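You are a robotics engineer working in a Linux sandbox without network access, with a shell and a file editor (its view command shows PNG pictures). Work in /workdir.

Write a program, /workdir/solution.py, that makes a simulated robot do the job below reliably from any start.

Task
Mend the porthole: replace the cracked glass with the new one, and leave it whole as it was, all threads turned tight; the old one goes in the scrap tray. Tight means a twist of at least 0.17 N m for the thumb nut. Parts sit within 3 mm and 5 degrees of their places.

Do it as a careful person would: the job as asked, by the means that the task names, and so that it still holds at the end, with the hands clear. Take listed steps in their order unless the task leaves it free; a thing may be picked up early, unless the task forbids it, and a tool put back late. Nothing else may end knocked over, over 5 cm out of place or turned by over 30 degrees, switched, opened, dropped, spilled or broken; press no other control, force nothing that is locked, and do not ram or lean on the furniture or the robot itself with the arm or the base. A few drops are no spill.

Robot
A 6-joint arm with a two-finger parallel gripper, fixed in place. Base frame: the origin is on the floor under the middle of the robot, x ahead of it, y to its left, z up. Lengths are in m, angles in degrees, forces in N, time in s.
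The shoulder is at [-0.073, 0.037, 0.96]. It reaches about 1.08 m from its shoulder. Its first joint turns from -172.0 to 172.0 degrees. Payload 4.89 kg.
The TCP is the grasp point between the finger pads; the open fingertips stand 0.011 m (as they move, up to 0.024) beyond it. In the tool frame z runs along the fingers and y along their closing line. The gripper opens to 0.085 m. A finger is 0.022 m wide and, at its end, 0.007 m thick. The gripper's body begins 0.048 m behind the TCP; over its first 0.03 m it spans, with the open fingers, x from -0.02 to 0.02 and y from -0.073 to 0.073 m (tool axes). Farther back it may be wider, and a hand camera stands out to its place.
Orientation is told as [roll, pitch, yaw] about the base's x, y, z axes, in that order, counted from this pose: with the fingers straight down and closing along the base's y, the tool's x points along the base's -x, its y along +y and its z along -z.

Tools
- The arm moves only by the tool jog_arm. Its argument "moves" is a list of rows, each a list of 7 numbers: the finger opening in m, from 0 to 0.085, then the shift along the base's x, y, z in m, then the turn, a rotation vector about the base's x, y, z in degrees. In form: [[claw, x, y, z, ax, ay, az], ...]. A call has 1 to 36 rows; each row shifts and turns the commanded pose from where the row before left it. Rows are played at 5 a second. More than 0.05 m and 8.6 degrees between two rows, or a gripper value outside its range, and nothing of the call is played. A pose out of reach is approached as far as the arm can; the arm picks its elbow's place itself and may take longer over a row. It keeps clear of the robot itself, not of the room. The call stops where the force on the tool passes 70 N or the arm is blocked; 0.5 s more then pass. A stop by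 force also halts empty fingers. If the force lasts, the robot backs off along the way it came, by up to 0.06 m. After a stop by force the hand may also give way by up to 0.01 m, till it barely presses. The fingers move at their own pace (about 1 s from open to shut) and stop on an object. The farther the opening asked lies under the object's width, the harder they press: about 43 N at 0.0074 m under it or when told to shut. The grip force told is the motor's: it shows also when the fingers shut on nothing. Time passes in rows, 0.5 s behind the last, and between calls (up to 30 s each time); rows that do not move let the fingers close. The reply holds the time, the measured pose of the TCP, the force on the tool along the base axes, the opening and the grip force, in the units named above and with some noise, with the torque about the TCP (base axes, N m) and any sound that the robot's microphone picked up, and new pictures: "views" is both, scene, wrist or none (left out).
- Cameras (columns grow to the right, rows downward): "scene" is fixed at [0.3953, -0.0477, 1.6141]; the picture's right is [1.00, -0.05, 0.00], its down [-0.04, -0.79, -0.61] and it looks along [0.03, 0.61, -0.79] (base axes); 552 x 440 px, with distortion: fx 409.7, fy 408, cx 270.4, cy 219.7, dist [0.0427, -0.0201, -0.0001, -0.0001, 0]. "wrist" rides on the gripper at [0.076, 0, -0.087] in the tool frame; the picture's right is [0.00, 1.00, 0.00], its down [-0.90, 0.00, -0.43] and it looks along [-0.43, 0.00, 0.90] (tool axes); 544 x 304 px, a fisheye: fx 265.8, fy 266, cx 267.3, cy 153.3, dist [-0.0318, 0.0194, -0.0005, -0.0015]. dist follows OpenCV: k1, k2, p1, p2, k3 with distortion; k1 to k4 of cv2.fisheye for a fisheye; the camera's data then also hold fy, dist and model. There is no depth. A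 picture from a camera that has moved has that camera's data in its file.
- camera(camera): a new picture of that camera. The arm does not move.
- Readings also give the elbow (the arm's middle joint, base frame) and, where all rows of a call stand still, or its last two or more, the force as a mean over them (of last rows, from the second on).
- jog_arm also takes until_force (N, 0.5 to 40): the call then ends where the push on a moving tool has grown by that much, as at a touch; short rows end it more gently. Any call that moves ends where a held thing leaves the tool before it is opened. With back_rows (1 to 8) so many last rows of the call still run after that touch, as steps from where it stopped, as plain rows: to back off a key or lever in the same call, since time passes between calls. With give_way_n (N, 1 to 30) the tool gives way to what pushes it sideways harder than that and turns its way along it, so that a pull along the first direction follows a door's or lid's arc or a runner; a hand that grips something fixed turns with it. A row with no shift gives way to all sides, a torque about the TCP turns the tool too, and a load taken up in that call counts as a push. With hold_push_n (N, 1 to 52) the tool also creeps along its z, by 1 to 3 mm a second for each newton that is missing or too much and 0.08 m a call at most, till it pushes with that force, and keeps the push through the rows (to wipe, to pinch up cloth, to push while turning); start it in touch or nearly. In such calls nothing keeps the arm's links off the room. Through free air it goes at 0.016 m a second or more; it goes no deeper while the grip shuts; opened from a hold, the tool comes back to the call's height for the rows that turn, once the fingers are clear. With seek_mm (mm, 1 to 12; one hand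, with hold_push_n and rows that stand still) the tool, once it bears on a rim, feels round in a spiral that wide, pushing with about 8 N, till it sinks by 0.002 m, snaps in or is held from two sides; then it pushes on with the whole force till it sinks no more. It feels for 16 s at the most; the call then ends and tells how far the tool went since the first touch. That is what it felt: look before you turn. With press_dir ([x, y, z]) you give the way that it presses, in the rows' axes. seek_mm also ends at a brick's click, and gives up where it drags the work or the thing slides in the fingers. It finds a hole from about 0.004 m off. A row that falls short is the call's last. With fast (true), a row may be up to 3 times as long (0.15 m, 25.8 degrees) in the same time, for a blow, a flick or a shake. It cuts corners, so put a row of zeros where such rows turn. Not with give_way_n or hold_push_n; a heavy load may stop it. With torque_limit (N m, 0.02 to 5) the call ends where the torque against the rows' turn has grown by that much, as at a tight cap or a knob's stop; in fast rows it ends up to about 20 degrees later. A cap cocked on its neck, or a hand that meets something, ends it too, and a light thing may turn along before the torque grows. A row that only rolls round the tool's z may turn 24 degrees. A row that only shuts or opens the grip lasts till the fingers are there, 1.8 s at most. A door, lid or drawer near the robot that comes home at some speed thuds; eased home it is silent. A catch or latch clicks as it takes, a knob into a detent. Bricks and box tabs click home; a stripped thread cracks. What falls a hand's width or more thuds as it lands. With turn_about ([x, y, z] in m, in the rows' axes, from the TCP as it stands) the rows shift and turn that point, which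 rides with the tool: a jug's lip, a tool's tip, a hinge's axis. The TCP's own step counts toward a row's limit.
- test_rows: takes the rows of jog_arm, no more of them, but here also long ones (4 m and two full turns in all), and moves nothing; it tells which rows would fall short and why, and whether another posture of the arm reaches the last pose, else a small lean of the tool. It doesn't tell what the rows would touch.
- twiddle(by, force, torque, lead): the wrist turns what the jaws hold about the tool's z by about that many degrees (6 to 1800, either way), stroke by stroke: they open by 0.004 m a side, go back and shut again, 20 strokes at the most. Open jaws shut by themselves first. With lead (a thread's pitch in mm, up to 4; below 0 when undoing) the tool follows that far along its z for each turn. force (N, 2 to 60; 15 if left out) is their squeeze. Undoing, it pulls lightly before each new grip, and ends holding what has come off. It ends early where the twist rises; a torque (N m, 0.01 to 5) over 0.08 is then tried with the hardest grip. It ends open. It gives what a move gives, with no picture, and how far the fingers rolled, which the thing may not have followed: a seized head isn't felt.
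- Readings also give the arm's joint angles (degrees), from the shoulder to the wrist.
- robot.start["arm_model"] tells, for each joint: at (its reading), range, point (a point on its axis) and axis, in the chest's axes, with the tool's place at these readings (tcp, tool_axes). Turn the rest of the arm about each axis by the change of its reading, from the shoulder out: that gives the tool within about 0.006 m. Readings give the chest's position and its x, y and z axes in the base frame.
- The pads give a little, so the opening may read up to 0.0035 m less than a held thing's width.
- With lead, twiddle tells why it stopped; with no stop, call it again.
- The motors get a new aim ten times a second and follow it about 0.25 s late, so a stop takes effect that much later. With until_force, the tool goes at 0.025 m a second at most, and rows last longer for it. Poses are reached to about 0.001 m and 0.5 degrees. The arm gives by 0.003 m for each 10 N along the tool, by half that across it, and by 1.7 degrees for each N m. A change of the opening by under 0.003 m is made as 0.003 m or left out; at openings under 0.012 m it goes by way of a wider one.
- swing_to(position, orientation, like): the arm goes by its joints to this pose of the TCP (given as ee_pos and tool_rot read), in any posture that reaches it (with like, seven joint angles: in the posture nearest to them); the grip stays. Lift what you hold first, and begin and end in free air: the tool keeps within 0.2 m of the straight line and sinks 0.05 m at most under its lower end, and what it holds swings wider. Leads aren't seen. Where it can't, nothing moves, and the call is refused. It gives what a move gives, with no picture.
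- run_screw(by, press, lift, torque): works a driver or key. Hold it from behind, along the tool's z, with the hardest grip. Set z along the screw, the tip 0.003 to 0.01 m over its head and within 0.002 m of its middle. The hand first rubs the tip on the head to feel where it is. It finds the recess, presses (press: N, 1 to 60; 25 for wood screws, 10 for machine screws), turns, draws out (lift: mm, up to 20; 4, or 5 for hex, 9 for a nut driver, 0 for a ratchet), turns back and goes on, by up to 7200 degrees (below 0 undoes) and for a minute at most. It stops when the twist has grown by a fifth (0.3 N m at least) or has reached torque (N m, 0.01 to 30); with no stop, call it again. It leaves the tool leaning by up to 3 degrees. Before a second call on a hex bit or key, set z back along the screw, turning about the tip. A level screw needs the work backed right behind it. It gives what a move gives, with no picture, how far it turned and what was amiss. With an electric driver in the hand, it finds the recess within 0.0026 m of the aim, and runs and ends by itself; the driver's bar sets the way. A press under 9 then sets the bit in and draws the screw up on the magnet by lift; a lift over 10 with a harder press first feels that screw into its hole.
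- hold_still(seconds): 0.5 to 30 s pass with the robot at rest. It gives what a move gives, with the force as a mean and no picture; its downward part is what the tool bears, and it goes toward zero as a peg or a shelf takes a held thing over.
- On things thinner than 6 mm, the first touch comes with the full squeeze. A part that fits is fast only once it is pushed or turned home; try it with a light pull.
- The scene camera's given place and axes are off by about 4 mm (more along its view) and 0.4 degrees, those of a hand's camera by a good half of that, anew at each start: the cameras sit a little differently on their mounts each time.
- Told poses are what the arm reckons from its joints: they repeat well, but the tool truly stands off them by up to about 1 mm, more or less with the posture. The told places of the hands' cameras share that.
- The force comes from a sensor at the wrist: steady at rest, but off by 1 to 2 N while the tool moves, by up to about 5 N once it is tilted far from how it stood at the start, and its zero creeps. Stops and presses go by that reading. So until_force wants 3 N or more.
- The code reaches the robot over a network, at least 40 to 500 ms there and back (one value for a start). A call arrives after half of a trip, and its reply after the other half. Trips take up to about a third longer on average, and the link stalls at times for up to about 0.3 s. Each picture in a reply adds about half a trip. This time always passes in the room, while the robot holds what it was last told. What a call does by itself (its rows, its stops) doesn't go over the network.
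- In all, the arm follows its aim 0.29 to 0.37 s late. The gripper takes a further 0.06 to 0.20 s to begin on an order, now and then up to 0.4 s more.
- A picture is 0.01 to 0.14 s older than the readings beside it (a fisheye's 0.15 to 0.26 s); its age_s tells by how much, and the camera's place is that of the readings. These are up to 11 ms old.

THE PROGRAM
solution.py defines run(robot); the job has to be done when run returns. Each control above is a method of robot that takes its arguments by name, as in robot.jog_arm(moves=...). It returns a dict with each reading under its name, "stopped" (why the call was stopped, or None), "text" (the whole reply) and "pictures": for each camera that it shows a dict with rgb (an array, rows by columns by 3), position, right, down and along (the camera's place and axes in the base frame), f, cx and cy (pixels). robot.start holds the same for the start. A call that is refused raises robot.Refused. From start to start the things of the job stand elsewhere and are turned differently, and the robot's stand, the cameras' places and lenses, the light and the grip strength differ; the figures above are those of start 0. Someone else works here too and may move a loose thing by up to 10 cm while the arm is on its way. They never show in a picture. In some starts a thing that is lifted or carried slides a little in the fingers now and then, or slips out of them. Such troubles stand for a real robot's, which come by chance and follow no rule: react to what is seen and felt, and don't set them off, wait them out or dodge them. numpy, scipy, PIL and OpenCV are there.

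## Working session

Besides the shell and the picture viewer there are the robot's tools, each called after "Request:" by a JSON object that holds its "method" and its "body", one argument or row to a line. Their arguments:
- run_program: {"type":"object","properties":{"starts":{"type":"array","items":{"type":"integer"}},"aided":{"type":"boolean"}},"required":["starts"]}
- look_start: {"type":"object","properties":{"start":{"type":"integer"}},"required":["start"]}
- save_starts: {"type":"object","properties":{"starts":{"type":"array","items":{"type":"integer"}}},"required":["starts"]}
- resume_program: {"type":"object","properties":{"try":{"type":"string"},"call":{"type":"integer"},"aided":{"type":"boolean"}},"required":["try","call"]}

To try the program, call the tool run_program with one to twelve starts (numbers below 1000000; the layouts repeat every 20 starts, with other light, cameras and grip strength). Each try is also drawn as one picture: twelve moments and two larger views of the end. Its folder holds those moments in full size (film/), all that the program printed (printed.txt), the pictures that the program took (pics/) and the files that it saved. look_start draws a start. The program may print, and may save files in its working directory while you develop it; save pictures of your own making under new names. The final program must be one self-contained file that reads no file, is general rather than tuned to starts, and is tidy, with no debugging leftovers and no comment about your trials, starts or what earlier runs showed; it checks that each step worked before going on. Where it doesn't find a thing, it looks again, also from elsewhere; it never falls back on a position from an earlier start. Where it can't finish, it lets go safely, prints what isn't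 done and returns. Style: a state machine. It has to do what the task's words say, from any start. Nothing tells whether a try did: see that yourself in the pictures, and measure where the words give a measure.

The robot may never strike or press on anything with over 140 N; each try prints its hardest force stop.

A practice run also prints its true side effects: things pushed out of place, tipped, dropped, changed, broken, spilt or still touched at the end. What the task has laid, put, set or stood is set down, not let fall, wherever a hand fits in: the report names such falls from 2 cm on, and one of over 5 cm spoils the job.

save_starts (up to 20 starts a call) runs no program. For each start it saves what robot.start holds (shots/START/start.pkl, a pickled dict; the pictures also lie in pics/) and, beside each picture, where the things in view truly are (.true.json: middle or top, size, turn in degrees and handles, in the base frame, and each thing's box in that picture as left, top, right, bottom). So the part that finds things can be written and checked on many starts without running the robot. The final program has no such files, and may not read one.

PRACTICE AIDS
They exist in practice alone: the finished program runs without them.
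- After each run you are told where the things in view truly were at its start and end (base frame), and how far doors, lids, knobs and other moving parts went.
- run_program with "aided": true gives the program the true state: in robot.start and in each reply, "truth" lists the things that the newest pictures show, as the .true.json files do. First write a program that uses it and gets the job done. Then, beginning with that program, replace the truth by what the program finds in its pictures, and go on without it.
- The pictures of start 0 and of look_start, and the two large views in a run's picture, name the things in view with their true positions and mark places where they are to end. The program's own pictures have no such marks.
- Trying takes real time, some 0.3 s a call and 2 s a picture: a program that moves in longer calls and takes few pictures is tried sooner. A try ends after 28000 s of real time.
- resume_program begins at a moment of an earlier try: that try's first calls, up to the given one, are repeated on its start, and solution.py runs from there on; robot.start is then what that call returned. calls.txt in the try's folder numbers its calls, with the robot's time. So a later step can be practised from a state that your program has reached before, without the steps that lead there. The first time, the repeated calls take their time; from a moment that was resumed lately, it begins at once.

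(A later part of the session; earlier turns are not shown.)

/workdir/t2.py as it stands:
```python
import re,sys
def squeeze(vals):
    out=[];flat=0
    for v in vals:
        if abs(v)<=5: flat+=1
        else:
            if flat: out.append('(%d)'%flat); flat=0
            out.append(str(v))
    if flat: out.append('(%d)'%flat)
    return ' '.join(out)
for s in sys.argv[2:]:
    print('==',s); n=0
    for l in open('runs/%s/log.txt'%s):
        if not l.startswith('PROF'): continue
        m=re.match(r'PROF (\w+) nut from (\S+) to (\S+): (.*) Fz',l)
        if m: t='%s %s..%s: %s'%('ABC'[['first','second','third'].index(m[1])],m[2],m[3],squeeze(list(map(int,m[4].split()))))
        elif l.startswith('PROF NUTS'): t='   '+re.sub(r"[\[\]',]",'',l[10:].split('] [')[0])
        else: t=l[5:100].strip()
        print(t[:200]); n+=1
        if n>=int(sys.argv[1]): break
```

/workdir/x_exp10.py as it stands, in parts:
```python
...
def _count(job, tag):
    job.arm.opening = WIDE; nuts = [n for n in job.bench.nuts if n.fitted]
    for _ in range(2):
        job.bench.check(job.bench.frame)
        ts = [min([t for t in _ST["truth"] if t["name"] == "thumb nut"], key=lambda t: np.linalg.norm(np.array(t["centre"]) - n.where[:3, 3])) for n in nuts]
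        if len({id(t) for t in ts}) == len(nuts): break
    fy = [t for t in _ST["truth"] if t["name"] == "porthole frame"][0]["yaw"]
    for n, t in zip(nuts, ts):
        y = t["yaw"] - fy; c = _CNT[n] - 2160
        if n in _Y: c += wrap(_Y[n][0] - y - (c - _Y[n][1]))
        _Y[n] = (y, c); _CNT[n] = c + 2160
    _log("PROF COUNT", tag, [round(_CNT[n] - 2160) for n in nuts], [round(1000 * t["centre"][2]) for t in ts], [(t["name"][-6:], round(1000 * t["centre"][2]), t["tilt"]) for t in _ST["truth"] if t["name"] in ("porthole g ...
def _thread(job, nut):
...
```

Request:
{"method": "run_program", "body": {
  "starts": [460,461,462,466,469,471,472,473,470,467,475,479],
  "aided": true
}}

```text
start 460: the program ran to its end; ended at 910 s after 364 calls; force stops 0; side effects: none; picture: runs/031_start460/film.png
truly, at the start (base frame, m): porthole frame middle [0.502, 0.466, 0.774], turned -97.0 degrees; glass middle [0.572, 0.324, 0.758], turned -171.0 degrees; porthole gasket middle [0.502, 0.466, 0.783], turned -97.0 degrees; porthole bezel middle [0.514, 0.464, 0.792], turned -97.0 degrees; porthole guard middle [0.514, 0.464, 0.806], turned -97.0 degrees; thumb nut middle [0.549, 0.46, 0.807], turned -97.0 degrees; thumb nut middle [0.484, 0.509, 0.807], turned -97.0 degrees; thumb nut middle [0.474, 0.428, 0.807], turned -97.0 degrees; cracked glass middle [0.502, 0.466, 0.776], turned -97.0 degrees; scrap top [0.535, 0.66, 0.744], turned -78.0 degrees; porthole parts board middle [0.618, 0.229, 0.745], turned -93.0 degrees; white plug middle [0.546, 0.085, 0.746], turned -90.0 degrees; white plug middle [0.546, 0.055, 0.746], turned -90.0 degrees; red plug middle [0.548, 0.025, 0.746], turned -90.0 degrees; white lead middle [0.648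, 0.07, 0.743]; red plug middle [0.548, -0.005, 0.746], turned -90.0 degrees
truly, at the end (base frame, m): porthole frame middle [0.502, 0.466, 0.774], turned -98.0 degrees; glass middle [0.572, 0.324, 0.758], turned -171.0 degrees; porthole gasket middle [0.503, 0.467, 0.783], turned -97.0 degrees; porthole bezel middle [0.514, 0.465, 0.792], turned -98.0 degrees; porthole guard middle [0.514, 0.464, 0.806], turned -98.0 degrees; thumb nut middle [0.549, 0.46, 0.809], turned 151.0 degrees; thumb nut middle [0.484, 0.51, 0.808], turned 107.0 degrees; thumb nut middle [0.446, 0.356, 0.747], turned -54.0 degrees; cracked glass middle [0.503, 0.467, 0.776], turned -86.0 degrees; scrap top [0.535, 0.66, 0.744], turned -78.0 degrees; scrap tray middle [0.535, 0.66, 0.756], turned -78.0 degrees; porthole parts board middle [0.618, 0.229, 0.745], turned -93.0 degrees; duster middle [0.648, 0.819, 0.76], its own corners [[0.53, 0.824, 0.741], [0.651, 0.878, 0.741], [0.76, 0.739, 0.765], [0.728, 0.833, 0.758]], 21% lying open; leaflet middle [0.91, 0.479, 0.873], turned -89.0 degrees
cpu 37 1 notes; 906 Done: the porthole has its new glass and is tight; the old g

start 461: the program ran to its end; ended at 923 s after 368 calls; force stops 0; side effects: none; picture: runs/031_start461/film.png
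truly, at the start (base frame, m): porthole frame middle [0.531, 0.366, 0.774], turned -84.0 degrees; glass middle [0.69, 0.198, 0.758], turned -148.0 degrees; porthole gasket middle [0.531, 0.366, 0.783], turned -84.0 degrees; porthole bezel middle [0.543, 0.367, 0.792], turned -84.0 degrees; porthole guard middle [0.543, 0.367, 0.806], turned -84.0 degrees; thumb nut middle [0.578, 0.371, 0.807], turned -84.0 degrees; thumb nut middle [0.504, 0.405, 0.807], turned -84.0 degrees; thumb nut middle [0.512, 0.324, 0.807], turned -84.0 degrees; cracked glass middle [0.531, 0.366, 0.776], turned -84.0 degrees; scrap top [0.621, 0.577, 0.744], turned -106.0 degrees
truly, at the end (base frame, m): porthole frame middle [0.531, 0.366, 0.774], turned -84.0 degrees; glass middle [0.684, 0.303, 0.748], turned -167.0 degrees; porthole gasket middle [0.531, 0.366, 0.783], turned -84.0 degrees; porthole bezel middle [0.543, 0.368, 0.792], turned -84.0 degrees; porthole guard middle [0.542, 0.367, 0.806], turned -84.0 degrees; thumb nut middle [0.578, 0.371, 0.808], turned 95.0 degrees; thumb nut middle [0.503, 0.404, 0.808], turned 123.0 degrees; thumb nut middle [0.516, 0.246, 0.747], turned -55.0 degrees; cracked glass middle [0.531, 0.367, 0.776], turned -94.0 degrees; scrap top [0.621, 0.577, 0.744], turned -106.0 degrees; scrap tray middle [0.621, 0.577, 0.756], turned -106.0 degrees; porthole parts board middle [0.691, 0.132, 0.745], turned -92.0 degrees; duster middle [0.698, 0.719, 0.76], its own corners [[0.58, 0.724, 0.741], [0.701, 0.778, 0.741], [0.81, 0.639, 0.765], [0.778, 0.733, 0.758]], 21% lying open
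cpu 38 1 notes; 919 Done: the porthole has its new glass and is tight; the old g

start 462: the program ran to its end; ended at 1091 s after 391 calls; force stops 0; side effects: none; picture: runs/031_start462/film.png
truly, at the start (base frame, m): porthole frame middle [0.573, 0.47, 0.774], turned -78.0 degrees; glass middle [0.557, 0.308, 0.755], turned -69.0 degrees; porthole gasket middle [0.573, 0.47, 0.783], turned -78.0 degrees; porthole bezel middle [0.585, 0.473, 0.792], turned -78.0 degrees; porthole guard middle [0.585, 0.473, 0.806], turned -78.0 degrees; thumb nut middle [0.619, 0.48, 0.807], turned -78.0 degrees; thumb nut middle [0.542, 0.505, 0.807], turned -78.0 degrees; thumb nut middle [0.559, 0.426, 0.807], turned -78.0 degrees; cracked glass middle [0.573, 0.47, 0.776], turned -78.0 degrees; scrap top [0.672, 0.661, 0.744], turned -96.0 degrees; red plug middle [0.598, 0.025, 0.746], turned -90.0 degrees; red plug middle [0.598, -0.005, 0.746], turned -90.0 degrees; white plug middle [0.596, 0.055, 0.746], turned -90.0 degrees; orange plug middle [0.598, -0.035, 0.746], turned -90.0 degrees; white plug middle [0.596, 0.085, 0.746], turned -90.0 degrees; orange plug middle [0.598, -0.065, 0.746], turned -90.0 degrees
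truly, at the end (base frame, m): porthole frame middle [0.573, 0.471, 0.774], turned -78.0 degrees; glass middle [0.673, 0.661, 0.752], turned -75.0 degrees; porthole gasket middle [0.573, 0.471, 0.783], turned -78.0 degrees; porthole bezel middle [0.584, 0.474, 0.792], turned -78.0 degrees; porthole guard middle [0.584, 0.473, 0.806], turned -78.0 degrees; thumb nut middle [0.619, 0.481, 0.808], turned 118.0 degrees; thumb nut middle [0.541, 0.506, 0.808], turned -14.0 degrees; thumb nut middle [0.468, 0.391, 0.747], turned -51.0 degrees; cracked glass middle [0.573, 0.471, 0.776], turned -62.0 degrees; scrap top [0.672, 0.661, 0.744], turned -96.0 degrees; scrap tray middle [0.672, 0.661, 0.756], turned -96.0 degrees; porthole parts board middle [0.675, 0.23, 0.745], turned -90.0 degrees; duster middle [0.698, 0.819, 0.76], its own corners [[0.58, 0.824, 0.741], [0.701, 0.878, 0.741], [0.81, 0.739, 0.765], [0.778, 0.833, 0.758]], 21% lying open; leaflet middle [0.949, 0.459, 0.873], turned -94.0 degrees
cpu 48 2 notes; 1087 Done: the porthole has its new glass and is tight; the old g

start 466: the program ran to its end; ended at 1041 s after 383 calls; force stops 0; side effects: none; picture: runs/031_start466/film.png
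truly, at the start (base frame, m): porthole frame middle [0.567, 0.465, 0.774], turned -85.0 degrees; glass middle [0.671, 0.29, 0.758], turned 87.0 degrees; porthole gasket middle [0.567, 0.465, 0.783], turned -85.0 degrees; porthole bezel middle [0.579, 0.466, 0.792], turned -85.0 degrees; porthole guard middle [0.579, 0.466, 0.806], turned -85.0 degrees; thumb nut middle [0.614, 0.469, 0.807], turned -85.0 degrees; thumb nut middle [0.54, 0.503, 0.807], turned -85.0 degrees; thumb nut middle [0.547, 0.422, 0.807], turned -85.0 degrees; cracked glass middle [0.567, 0.465, 0.776], turned -85.0 degrees; scrap top [0.625, 0.659, 0.744], turned -93.0 degrees; scrap tray middle [0.625, 0.659, 0.756], turned -93.0 degrees; porthole parts board middle [0.631, 0.224, 0.745], turned -90.0 degrees
truly, at the end (base frame, m): porthole frame middle [0.567, 0.464, 0.774], turned -85.0 degrees; glass middle [0.671, 0.29, 0.758], turned 87.0 degrees; porthole gasket middle [0.567, 0.465, 0.783], turned -85.0 degrees; porthole bezel middle [0.578, 0.466, 0.792], turned -85.0 degrees; porthole guard middle [0.578, 0.465, 0.806], turned -85.0 degrees; thumb nut middle [0.613, 0.469, 0.808], turned 121.0 degrees; thumb nut middle [0.539, 0.502, 0.808], turned 123.0 degrees; thumb nut middle [0.447, 0.425, 0.747], turned -48.0 degrees; cracked glass middle [0.567, 0.464, 0.776], turned -14.0 degrees; scrap top [0.625, 0.659, 0.744], turned -93.0 degrees; scrap tray middle [0.625, 0.659, 0.756], turned -93.0 degrees; porthole parts board middle [0.631, 0.224, 0.745], turned -90.0 degrees; leaflet middle [0.891, 0.399, 0.873], turned -91.0 degrees; duster middle [0.648, 0.819, 0.76], its own corners [[0.53, 0.824, 0.741], [0.651, 0.878, 0.741], [0.76, 0.739, 0.765], [0.728, 0.833,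 0.758]], 21% lying open
cpu 40 2 notes; 1036 Done: the porthole has its new glass and is tight; the old g

start 469: the program ran to its end; ended at 672 s after 279 calls; force stops 0; side effects: none; picture: runs/031_start469/film.png
truly, at the start (base frame, m): porthole frame middle [0.623, 0.471, 0.774], turned -100.0 degrees; glass middle [0.626, 0.318, 0.758], turned 102.0 degrees; porthole gasket middle [0.623, 0.471, 0.783], turned -100.0 degrees; porthole bezel middle [0.634, 0.468, 0.792], turned -100.0 degrees; porthole guard middle [0.634, 0.468, 0.806], turned -100.0 degrees; thumb nut middle [0.669, 0.462, 0.807], turned -100.0 degrees; thumb nut middle [0.607, 0.515, 0.807], turned -100.0 degrees; thumb nut middle [0.592, 0.435, 0.807], turned -100.0 degrees; cracked glass middle [0.623, 0.471, 0.776], turned -100.0 degrees; scrap top [0.591, 0.675, 0.744], turned -83.0 degrees
truly, at the end (base frame, m): porthole frame middle [0.622, 0.471, 0.774], turned -100.0 degrees; glass middle [0.502, 0.319, 0.748], turned 102.0 degrees; porthole gasket middle [0.622, 0.471, 0.783], turned -100.0 degrees; porthole bezel middle [0.634, 0.469, 0.792], turned -100.0 degrees; porthole guard middle [0.634, 0.468, 0.806], turned -100.0 degrees; thumb nut middle [0.669, 0.463, 0.808], turned 124.0 degrees; thumb nut middle [0.606, 0.515, 0.808], turned 100.0 degrees; thumb nut middle [0.503, 0.472, 0.747], turned -58.0 degrees; cracked glass middle [0.622, 0.471, 0.776], turned -100.0 degrees; scrap top [0.591, 0.675, 0.744], turned -83.0 degrees; scrap tray middle [0.591, 0.675, 0.756], turned -83.0 degrees; leaflet middle [0.918, 0.49, 0.873], turned -89.0 degrees; porthole parts board middle [0.665, 0.236, 0.745], turned -90.0 degrees; duster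 middle [0.698, 0.819, 0.76], its own corners [[0.58, 0.824, 0.741], [0.701, 0.878, 0.741], [0.81, 0.739, 0.765], [0.778, 0.833, 0.758]], 21% lying open
cpu 23 1 notes; 669 Done: the porthole has its new glass and is tight; the old g

start 471: the program ran to its end; ended at 961 s after 369 calls; force stops 0; side effects: none; picture: runs/031_start471/film.png
truly, at the start (base frame, m): porthole frame middle [0.533, 0.475, 0.774], turned -91.0 degrees; glass middle [0.576, 0.344, 0.757], turned 107.0 degrees; porthole gasket middle [0.533, 0.475, 0.783], turned -91.0 degrees; porthole bezel middle [0.545, 0.475, 0.792], turned -91.0 degrees; porthole guard middle [0.545, 0.475, 0.806], turned -91.0 degrees; thumb nut middle [0.58, 0.475, 0.807], turned -91.0 degrees; thumb nut middle [0.51, 0.517, 0.807], turned -91.0 degrees; thumb nut middle [0.509, 0.435, 0.807], turned -91.0 degrees; cracked glass middle [0.533, 0.475, 0.776], turned -91.0 degrees; scrap top [0.534, 0.684, 0.744], turned -101.0 degrees; porthole parts board middle [0.625, 0.23, 0.745], turned -90.0 degrees; white plug middle [0.546, 0.085, 0.746], turned -90.0 degrees; white plug middle [0.546, 0.055, 0.746], turned -90.0 degrees; red plug middle [0.548, 0.025, 0.746], turned -90.0 degrees; white lead middle [0.648, 0.07, 0.743]; red plug middle [0.548, -0.005, 0.746], turned -90.0 degrees
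truly, at the end (base frame, m): porthole frame middle [0.532, 0.476, 0.774], turned -90.0 degrees; glass middle [0.576, 0.344, 0.757], turned 107.0 degrees; porthole gasket middle [0.532, 0.476, 0.783], turned -90.0 degrees; porthole bezel middle [0.544, 0.475, 0.792], turned -90.0 degrees; porthole guard middle [0.544, 0.476, 0.806], turned -90.0 degrees; thumb nut middle [0.579, 0.476, 0.808], turned 133.0 degrees; thumb nut middle [0.509, 0.517, 0.808], turned 136.0 degrees; thumb nut middle [0.477, 0.357, 0.747], turned -45.0 degrees; cracked glass middle [0.532, 0.476, 0.776], turned -54.0 degrees; scrap top [0.534, 0.684, 0.744], turned -101.0 degrees; scrap tray middle [0.534, 0.684, 0.756], turned -101.0 degrees; porthole parts board middle [0.625, 0.23, 0.745], turned -90.0 degrees; duster middle [0.648, 0.819, 0.76], its own corners [[0.53, 0.824, 0.741], [0.651, 0.878, 0.741], [0.76, 0.739, 0.765], [0.728, 0.833, 0.758]], 21% lying open; leaflet middle [0.906, 0.466, 0.873], turned -89.0 degrees
cpu 38 2 notes; 957 Done: the porthole has its new glass and is tight; the old g

start 472: the program ran to its end; ended at 990 s after 378 calls; force stops 0; side effects: none; picture: runs/031_start472/film.png
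truly, at the start (base frame, m): porthole frame middle [0.641, 0.427, 0.774], turned -85.0 degrees; glass middle [0.651, 0.276, 0.758], turned -47.0 degrees; porthole gasket middle [0.641, 0.427, 0.783], turned -85.0 degrees; porthole bezel middle [0.653, 0.428, 0.792], turned -85.0 degrees; porthole guard middle [0.653, 0.428, 0.806], turned -85.0 degrees; thumb nut middle [0.688, 0.431, 0.807], turned -85.0 degrees; thumb nut middle [0.615, 0.466, 0.807], turned -85.0 degrees; thumb nut middle [0.621, 0.385, 0.807], turned -85.0 degrees; cracked glass middle [0.641, 0.427, 0.776], turned -85.0 degrees; scrap top [0.619, 0.616, 0.744], turned -97.0 degrees; porthole parts board middle [0.643, 0.196, 0.745], turned -94.0 degrees
truly, at the end (base frame, m): porthole frame middle [0.641, 0.427, 0.774], turned -85.0 degrees; glass middle [0.481, 0.235, 0.748], turned 13.0 degrees; porthole gasket middle [0.642, 0.427, 0.783], turned -85.0 degrees; porthole bezel middle [0.654, 0.428, 0.792], turned -86.0 degrees; porthole guard middle [0.653, 0.427, 0.806], turned -85.0 degrees; thumb nut middle [0.688, 0.431, 0.808], turned 123.0 degrees; thumb nut middle [0.614, 0.466, 0.808], turned 118.0 degrees; thumb nut middle [0.522, 0.379, 0.747], turned -55.0 degrees; cracked glass middle [0.641, 0.427, 0.776], turned -76.0 degrees; scrap top [0.619, 0.616, 0.744], turned -97.0 degrees; scrap tray middle [0.619, 0.616, 0.756], turned -97.0 degrees; leaflet middle [0.916, 0.396, 0.873], turned -88.0 degrees; porthole parts board middle [0.643, 0.196, 0.745], turned -94.0 degrees; duster middle [0.648, 0.769, 0.76], its own corners [[0.53, 0.774, 0.741], [0.651, 0.828, 0.741], [0.76, 0.689, 0.765], [0.728, 0.783, 0.758]], 21% lying open
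cpu 38 1 notes; 986 Done: the porthole has its new glass and is tight; the old g

start 473: the program ran to its end; ended at 1032 s after 383 calls; force stops 0; side effects: none; picture: runs/031_start473/film.png
truly, at the start (base frame, m): porthole frame middle [0.465, 0.461, 0.774], turned -98.0 degrees; glass middle [0.578, 0.311, 0.758], turned 36.0 degrees; porthole gasket middle [0.465, 0.461, 0.783], turned -98.0 degrees; porthole bezel middle [0.477, 0.46, 0.792], turned -98.0 degrees; porthole guard middle [0.477, 0.46, 0.806], turned -98.0 degrees; thumb nut middle [0.511, 0.455, 0.807], turned -98.0 degrees; thumb nut middle [0.447, 0.505, 0.807], turned -98.0 degrees; thumb nut middle [0.436, 0.424, 0.807], turned -98.0 degrees; cracked glass middle [0.465, 0.461, 0.776], turned -98.0 degrees; scrap top [0.623, 0.669, 0.744], turned -108.0 degrees; porthole parts board middle [0.625, 0.23, 0.745], turned -90.0 degrees; white plug middle [0.546, 0.085, 0.746], turned -90.0 degrees; white plug middle [0.546, 0.055, 0.746], turned -90.0 degrees; red plug middle [0.548, 0.025, 0.746], turned -90.0 degrees; white lead middle [0.648, 0.07, 0.743]; red plug middle [0.548, -0.005, 0.746], turned -90.0 degrees
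truly, at the end (base frame, m): porthole frame middle [0.465, 0.462, 0.774], turned -98.0 degrees; glass middle [0.623, 0.669, 0.752], turned 18.0 degrees; porthole gasket middle [0.465, 0.461, 0.783], turned -98.0 degrees; porthole bezel middle [0.477, 0.46, 0.792], turned -98.0 degrees; porthole guard middle [0.476, 0.46, 0.806], turned -98.0 degrees; thumb nut middle [0.511, 0.455, 0.808], turned 118.0 degrees; thumb nut middle [0.447, 0.505, 0.808], turned 108.0 degrees; thumb nut middle [0.401, 0.351, 0.747], turned -76.0 degrees; cracked glass middle [0.465, 0.462, 0.776], turned -86.0 degrees; scrap top [0.623, 0.669, 0.744], turned -108.0 degrees; scrap tray middle [0.623, 0.669, 0.756], turned -108.0 degrees; porthole parts board middle [0.625, 0.23, 0.745], turned -90.0 degrees; duster middle [0.648, 0.819, 0.76], its own corners [[0.53, 0.824, 0.741], [0.651, 0.878, 0.741], [0.76, 0.739, 0.765], [0.728, 0.833, 0.758]], 21% lying open
cpu 40 1 notes; 1028 Done: the porthole has its new glass and is tight; the old g

start 470: the program ran to its end; ended at 1096 s after 398 calls; force stops 0; side effects: none; picture: runs/031_start470/film.png
truly, at the start (base frame, m): porthole frame middle [0.708, 0.461, 0.774], turned -97.0 degrees; glass middle [0.543, 0.343, 0.757], turned 120.0 degrees; porthole gasket middle [0.708, 0.461, 0.783], turned -97.0 degrees; porthole bezel middle [0.719, 0.459, 0.792], turned -97.0 degrees; porthole guard middle [0.719, 0.459, 0.806], turned -97.0 degrees; thumb nut middle [0.754, 0.455, 0.807], turned -97.0 degrees; thumb nut middle [0.689, 0.504, 0.807], turned -97.0 degrees; thumb nut middle [0.68, 0.423, 0.807], turned -97.0 degrees; cracked glass middle [0.707, 0.461, 0.776], turned -97.0 degrees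; scrap top [0.573, 0.67, 0.744], turned -103.0 degrees; yellow plug middle [0.548, -0.095, 0.746], turned -90.0 degrees; orange plug middle [0.548, -0.065, 0.746], turned -90.0 degrees; yellow plug middle [0.548, -0.125, 0.746], turned -90.0 degrees; orange plug middle [0.548, -0.035, 0.746], turned -90.0 degrees; blue plug middle [0.548, -0.155, 0.746], turned -90.0 degrees; red plug middle [0.548, -0.005, 0.746], turned -90.0 degrees
truly, at the end (base frame, m): porthole frame middle [0.708, 0.461, 0.774], turned -96.0 degrees; glass middle [0.543, 0.343, 0.757], turned 120.0 degrees; porthole gasket middle [0.708, 0.461, 0.783], turned -96.0 degrees; porthole bezel middle [0.72, 0.459, 0.792], turned -96.0 degrees; porthole guard middle [0.72, 0.459, 0.806], turned -96.0 degrees; thumb nut middle [0.779, 0.333, 0.747], turned -53.0 degrees; thumb nut middle [0.597, 0.525, 0.747], turned -56.0 degrees; thumb nut middle [0.588, 0.454, 0.747], turned -53.0 degrees; cracked glass middle [0.708, 0.46, 0.776], turned 149.0 degrees; scrap top [0.571, 0.671, 0.744], turned -103.0 degrees; leaflet middle [0.925, 0.405, 0.873], turned -88.0 degrees; porthole parts board middle [0.625, 0.23, 0.745], turned -90.0 degrees; scrap tray middle [0.571, 0.671, 0.756], turned -103.0 degrees; duster middle [0.648, 0.819, 0.76], its own corners [[0.53, 0.824, 0.741], [0.651, 0.878, 0.741], [0.76, 0.739, 0.765], [0.728, 0.833, 0.758]], 21% lying open
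cpu 88 11 notes; 1091 Not done: fit nuts, tighten nuts, retighten nuts, test nuts

start 467: the program ran to its end; ended at 719 s after 280 calls; force stops 0; side effects: none; picture: runs/031_start467/film.png
truly, at the start (base frame, m): porthole frame middle [0.481, 0.461, 0.774], turned -89.0 degrees; glass middle [0.613, 0.342, 0.758], turned 90.0 degrees; porthole gasket middle [0.481, 0.461, 0.783], turned -89.0 degrees; porthole bezel middle [0.493, 0.461, 0.792], turned -89.0 degrees; porthole guard middle [0.493, 0.461, 0.806], turned -89.0 degrees; thumb nut middle [0.528, 0.462, 0.807], turned -89.0 degrees; thumb nut middle [0.457, 0.501, 0.807], turned -89.0 degrees; thumb nut middle [0.458, 0.42, 0.807], turned -89.0 degrees; cracked glass middle [0.481, 0.461, 0.776], turned -89.0 degrees; scrap top [0.551, 0.642, 0.744], turned -89.0 degrees; scrap tray middle [0.551, 0.642, 0.756], turned -89.0 degrees; porthole parts board middle [0.625, 0.23, 0.745], turned -90.0 degrees
truly, at the end (base frame, m): porthole frame middle [0.48, 0.461, 0.774], turned -88.0 degrees; glass middle [0.617, 0.389, 0.748], turned 90.0 degrees; porthole gasket middle [0.481, 0.462, 0.783], turned -89.0 degrees; porthole bezel middle [0.492, 0.462, 0.792], turned -89.0 degrees; porthole guard middle [0.492, 0.462, 0.806], turned -89.0 degrees; thumb nut middle [0.527, 0.463, 0.808], turned 134.0 degrees; thumb nut middle [0.456, 0.501, 0.809], turned 153.0 degrees; thumb nut middle [0.457, 0.342, 0.747], turned -49.0 degrees; cracked glass middle [0.481, 0.462, 0.776], turned -89.0 degrees; scrap top [0.551, 0.642, 0.744], turned -89.0 degrees; scrap tray middle [0.551, 0.642, 0.756], turned -89.0 degrees; porthole parts board middle [0.625, 0.23, 0.745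], turned -90.0 degrees; duster middle [0.648, 0.819, 0.76], its own corners [[0.53, 0.824, 0.741], [0.651, 0.878, 0.741], [0.76, 0.739, 0.765], [0.728, 0.833, 0.758]], 21% lying open
cpu 24 1 notes; 715 Done: the porthole has its new glass and is tight; the old g

start 475: the program ran to its end; ended at 928 s after 368 calls; force stops 0; side effects: none; picture: runs/031_start475/film.png
truly, at the start (base frame, m): porthole frame middle [0.637, 0.472, 0.774], turned -95.0 degrees; glass middle [0.673, 0.3, 0.758], turned -155.0 degrees; porthole gasket middle [0.637, 0.472, 0.783], turned -95.0 degrees; porthole bezel middle [0.649, 0.471, 0.792], turned -95.0 degrees; porthole guard middle [0.649, 0.471, 0.806], turned -95.0 degrees; thumb nut middle [0.684, 0.468, 0.807], turned -95.0 degrees; thumb nut middle [0.617, 0.515, 0.807], turned -95.0 degrees; thumb nut middle [0.61, 0.434, 0.807], turned -95.0 degrees; cracked glass middle [0.637, 0.472, 0.776], turned -95.0 degrees; scrap top [0.592, 0.66, 0.744], turned -109.0 degrees; white plug middle [0.546, 0.085, 0.746], turned -90.0 degrees; white plug middle [0.546, 0.055, 0.746], turned -90.0 degrees; red plug middle [0.548, 0.025, 0.746], turned -90.0 degrees; red plug middle [0.548, -0.005, 0.746], turned -90.0 degrees; white lead middle [0.648, 0.07, 0.743]; orange plug middle [0.548, -0.035, 0.746], turned -90.0 degrees
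truly, at the end (base frame, m): porthole frame middle [0.637, 0.472, 0.774], turned -95.0 degrees; glass middle [0.637, 0.472, 0.776], turned -95.0 degrees; porthole gasket middle [0.636, 0.472, 0.784], turned -95.0 degrees; porthole bezel middle [0.648, 0.471, 0.792], turned -95.0 degrees; porthole guard middle [0.648, 0.471, 0.807], turned -95.0 degrees; thumb nut middle [0.683, 0.468, 0.808], turned 135.0 degrees; thumb nut middle [0.617, 0.515, 0.808], turned 150.0 degrees; thumb nut middle [0.517, 0.457, 0.747], turned -52.0 degrees; cracked glass middle [0.588, 0.649, 0.752], turned -19.0 degrees; scrap top [0.592, 0.66, 0.744], turned -109.0 degrees; scrap tray middle [0.592, 0.66, 0.756], turned -109.0 degrees; leaflet middle [0.904, 0.422, 0.873], turned -87.0 degrees; porthole parts board middle [0.654, 0.241, 0.745], turned -89.0 degrees; duster middle [0.648, 0.819, 0.76], its own corners [[0.53, 0.824, 0.741], [0.651, 0.878, 0.741], [0.76, 0.739, 0.765], [0.728, 0.833, 0.758]], 21% lying open
cpu 37 1 notes; 925 Done: the porthole has its new glass and is tight; the old g

start 479: the program ran to its end; ended at 974 s after 376 calls; force stops 0; side effects: none; picture: runs/031_start479/film.png
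truly, at the start (base frame, m): porthole frame middle [0.511, 0.456, 0.774], turned -82.0 degrees; glass middle [0.507, 0.294, 0.756], turned -133.0 degrees; porthole gasket middle [0.511, 0.456, 0.783], turned -82.0 degrees; porthole bezel middle [0.523, 0.458, 0.792], turned -82.0 degrees; porthole guard middle [0.523, 0.458, 0.806], turned -82.0 degrees; thumb nut middle [0.558, 0.463, 0.807], turned -82.0 degrees; thumb nut middle [0.482, 0.493, 0.807], turned -82.0 degrees; thumb nut middle [0.494, 0.413, 0.807], turned -82.0 degrees; cracked glass middle [0.511, 0.456, 0.776], turned -82.0 degrees; scrap top [0.596, 0.674, 0.744], turned -99.0 degrees; porthole parts board middle [0.625, 0.23, 0.745], turned -90.0 degrees; white plug middle [0.546, 0.085, 0.746], turned -90.0 degrees; white plug middle [0.546, 0.055, 0.746], turned -90.0 degrees; white lead middle [0.648, 0.07, 0.743]; red plug middle [0.548, 0.025, 0.746], turned -90.0 degrees; red plug middle [0.548, -0.005, 0.746], turned -90.0 degrees
truly, at the end (base frame, m): porthole frame middle [0.511, 0.456, 0.774], turned -82.0 degrees; glass middle [0.511, 0.457, 0.776], turned -82.0 degrees; porthole gasket middle [0.511, 0.456, 0.784], turned -82.0 degrees; porthole bezel middle [0.523, 0.458, 0.792], turned -82.0 degrees; porthole guard middle [0.523, 0.458, 0.807], turned -82.0 degrees; thumb nut middle [0.558, 0.463, 0.808], turned 124.0 degrees; thumb nut middle [0.482, 0.493, 0.808], turned 129.0 degrees; thumb nut middle [0.455, 0.329, 0.747], turned -47.0 degrees; cracked glass middle [0.596, 0.674, 0.752], turned -99.0 degrees; scrap top [0.596, 0.674, 0.744], turned -99.0 degrees; scrap tray middle [0.596, 0.674, 0.756], turned -99.0 degrees; porthole parts board middle [0.625, 0.23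, 0.745], turned -90.0 degrees; duster middle [0.648, 0.819, 0.76], its own corners [[0.53, 0.824, 0.741], [0.651, 0.878, 0.741], [0.76, 0.739, 0.765], [0.728, 0.833, 0.758]], 21% lying open
cpu 43 2 notes; 970 Done: the porthole has its new glass and is tight; the old g
```

```bash
cd /workdir; for d in runs/031*; do r=$(basename $d); echo -n "== ${r:9} "; python3 t2.py 40 $r | grep -E '^(MODE|catches|[ABC] -1[23]|glass)' | sed -E "s/[][',]//g; s/ t=.*//; s/catches .* nut/c/; s/ True//" | cut -c1-70 | tr '\n' ';' | cut -c1-260; echo; grep '^## ' $d/log.txt | grep -v Done | cut -c1-90 | head -4; done
```

```text
== 460 MODE old;c 1.5 False;A -129..191: (40);c 0.7;B -130..-2: (13) 9 18 25;

== 461 MODE old_newpark;c 0.7;A -130..6: (13) 6 13 22 25;c 0.9;B -129..-10: (12) 6 14 22;

== 462 MODE old_newtray;c -0.3;A -129..190: (28) 6 (7) 7 (3);c 0.3;B -130..-2: (13) 9 16 23;

## t=219 remove nuts: the held part slipped out of the fingers
== 466 MODE old_viatray;c -0.1;A -130..190: (40);c 0.1;B -130..-2: (13) 12 21 26;

## t=587 fit guard: the held part slipped out of the fingers
== 467 MODE closed_newpark;c -0.6;A -130..-2: (13) 11 17 24;c 0.7;B -130..190: (40);

== 469 MODE closed_newpark;c -0.1;A -130..6: (13) 9 14 21 26;c 1.0;B -130..-2: (13) 10 18 24;

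== 470 MODE old_viatray;

## t=497 fit new glass: the held part slipped out of the fingers
## t=518 fit new glass: the fingers did not close on the cracked glass
## t=561 fit new glass: the cracked glass cannot be taken where it lies
## t=585 fit new glass: the held part slipped out of the fingers
== 471 MODE old;c 0.2;A -129..-2: (13) 9 16 23;c 1.0;B -129..-2: (13) 10 19 25;

## t=564 fit guard: the held part slipped out of the fingers
== 472 MODE old_newpark;c -0.5;A -129..78: (24) 16 38;c 1.2;B -130..-3: (13) 13 20 27;

== 473 MODE old_newtray;c 0.6;A -129..38: (15) 7 11 20 (1) 21 31;c 0.3;B -130..-2: (13) 8 18 23;

== 475 MODE new_yaw;glass (porthole frame -95.0) (glass -95.0);c -0.7;A -130..190: (39) 7;c 0.9;B -129..191: (40);

== 479 MODE new_yaw;glass (porthole frame -82.0) (glass -81.0);c -0.1;A -130..190: (40);c 0.2;B -129..190: (27) 6 (10) 6 11;

## t=448 fit new glass: the fingers did not close on the new glass
```

```bash
cd /workdir; for d in runs/031*; do r=$(basename $d); echo -n "== ${r:9} "; grep -E '^PROF COUNT' $d/log.txt | sed -E "s/PROF COUNT //; s/[][',()]//g; s/ t=.*//; s/gasket|bezel|guard//g; s/ +/ /g" | tr '\n' ';' | cut -c1-230; echo; done; grep -E '^LOWER' runs/031_start46[26]/log.txt | cut -d/ -f2- | sed 's/.log.txt:LOWER//' | tr '\n' ';' | sed 's/031_start//g'
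```

```text
== 460 down -129 809 783 0 792 0 806 0;seat 191 808 783 0 792 0 806 0;down -360 -130 809 808 783 0 792 0 806 0;seat -360 3 809 807 784 0 792 0 807 0;

== 461 down -130 808 783 0 792 0 806 0;seat 8 807 783 0 792 0 806 0;down -342 -129 808 808 783 0 792 0 806 0;seat -342 1 808 807 783 0 792 0 807 0;

== 462 down -129 808 784 0 792 0 807 0;seat 190 807 784 2 792 2 807 2;down -359 -130 808 808 783 0 792 0 806 0;seat -359 6 808 807 784 0 792 0 807 0;

== 466 down -130 808 784 0 792 0 807 0;seat 190 807 784 1 792 2 807 2;down -358 -130 808 808 783 0 792 0 806 0;seat -360 0 808 807 784 0 792 0 807 0;

== 467 down -130 808 783 0 792 0 806 0;seat 4 807 783 0 792 0 806 0;down -351 -130 808 809 783 0 792 0 806 0;seat -351 190 808 808 783 0 792 0 806 0;

== 469 down -130 808 783 0 792 0 806 0;seat 2 807 783 0 792 0 806 0;down -358 -130 808 808 783 0 792 0 806 0;seat -358 4 808 807 783 0 792 0 807 0;

== 470 
== 471 down -129 808 783 0 792 0 806 0;seat 7 807 783 0 792 0 806 0;down -345 -129 808 808 783 0 792 0 806 0;seat -345 4 808 807 784 0 792 0 807 0;

== 472 down -129 808 784 0 792 0 807 0;seat 65 807 784 0 792 0 807 0;down -359 -130 808 808 783 0 792 0 806 0;seat -359 0 808 807 784 0 792 0 807 0;

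== 473 down -129 808 783 0 792 0 806 0;seat 20 807 783 0 792 0 806 0;down -354 -130 808 808 783 0 792 0 806 0;seat -354 3 808 807 784 0 792 0 807 0;

== 475 down -130 808 783 0 792 0 806 0;seat 190 807 784 1 792 2 807 2;down -360 -129 808 808 784 0 792 0 807 0;seat -360 191 808 807 784 1 792 2 807 2;

== 479 down -130 808 783 0 792 0 806 0;seat 190 807 784 1 792 2 807 2;down -361 -129 808 808 784 0 792 0 807 0;seat -361 185 808 807 784 1 792 2 807 2;

462 first nut 0.0;462 second nut 0.1;462 third nut 0.3;462 guard -0.7;462 bezel 7.8;462 cracked glass 0.3;462 new glass -0.2;462 cracked glass 1.0;462 bezel 0.0;462 guard 0.7;462 first nut -0.3;462 second nut 0.3;466 first nut 0.0;466 second nut -0.3;466 third nut 0.5;466 guard -0.9;466 bezel 7.6;466 cracked glass 0.4;466 cracked glass 1.0;466 bezel 0.8;466 guard 0.6;466 first nut -0.1;466 second nut 2.2;466 second nut 2.7;466 second nut 2.8;466 second nut 2.8;466 second nut 0.1;
```

```bash
cd /workdir; python3 t2.py 60 023_start347 | grep -E '^B |round' | cut -c1-90 | head -22;  python3 t2.py 60 023_start359 | grep -E '^C |round' | cut -c1-90 | head -22
```

```text
B 2030..2259: (42) 20 9 9 31
B 2020..2099: (16)
   round -150 z808 -127 z808 -165 z808
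B 2099..2119: (4)
   round -170 z808 -147 z808 175 z807
B 2119..2139: (4)
   round 170 z808 -167 z807 157 z807
B 2139..2154: (2) 6
   round 161 z808 178 z807 143 z807
B 2154..2168: (1) 12 14
   round 147 z807 169 z807 137 z807
B 2168..2183: 19 15 6
   round 141 z807 164 z807 137 z807
B 2183..2198: 23 26 20
   round 141 z807 156 z807 136 z807
B 2198..2212: 25 34 31
   round 141 z807 149 z807 136 z807
B 2212..2227: 16 36 34
   round 141 z807 149 z807 136 z807
B 2227..2187: -23 -30 -27 -24 -16 -12 (1) -6
C 2030..2214: 18 9 (33) 19 41
C 2020..2100: (16)
   round -167 z807 -173 z807 -130 z808
C 2100..2120: (4)
   round 173 z807 167 z807 -150 z808
C 2120..2140: (4)
   round 156 z807 149 z807 -170 z808
C 2140..2155: (3)
   round 142 z807 135 z807 176 z808
C 2155..2170: (3)
   round 139 z807 132 z807 161 z808
C 2170..2184: (2) 7
   round 139 z807 131 z807 146 z808
C 2184..2199: 10 15 20
   round 139 z807 131 z807 131 z807
C 2199..2213: 23 25 23
   round 139 z807 131 z807 120 z807
C 2213..2228: 40 32 24
   round 139 z807 131 z807 119 z807
C 2228..2188: -11 -11 -25 -25 -20 -16 -13 (1)
```

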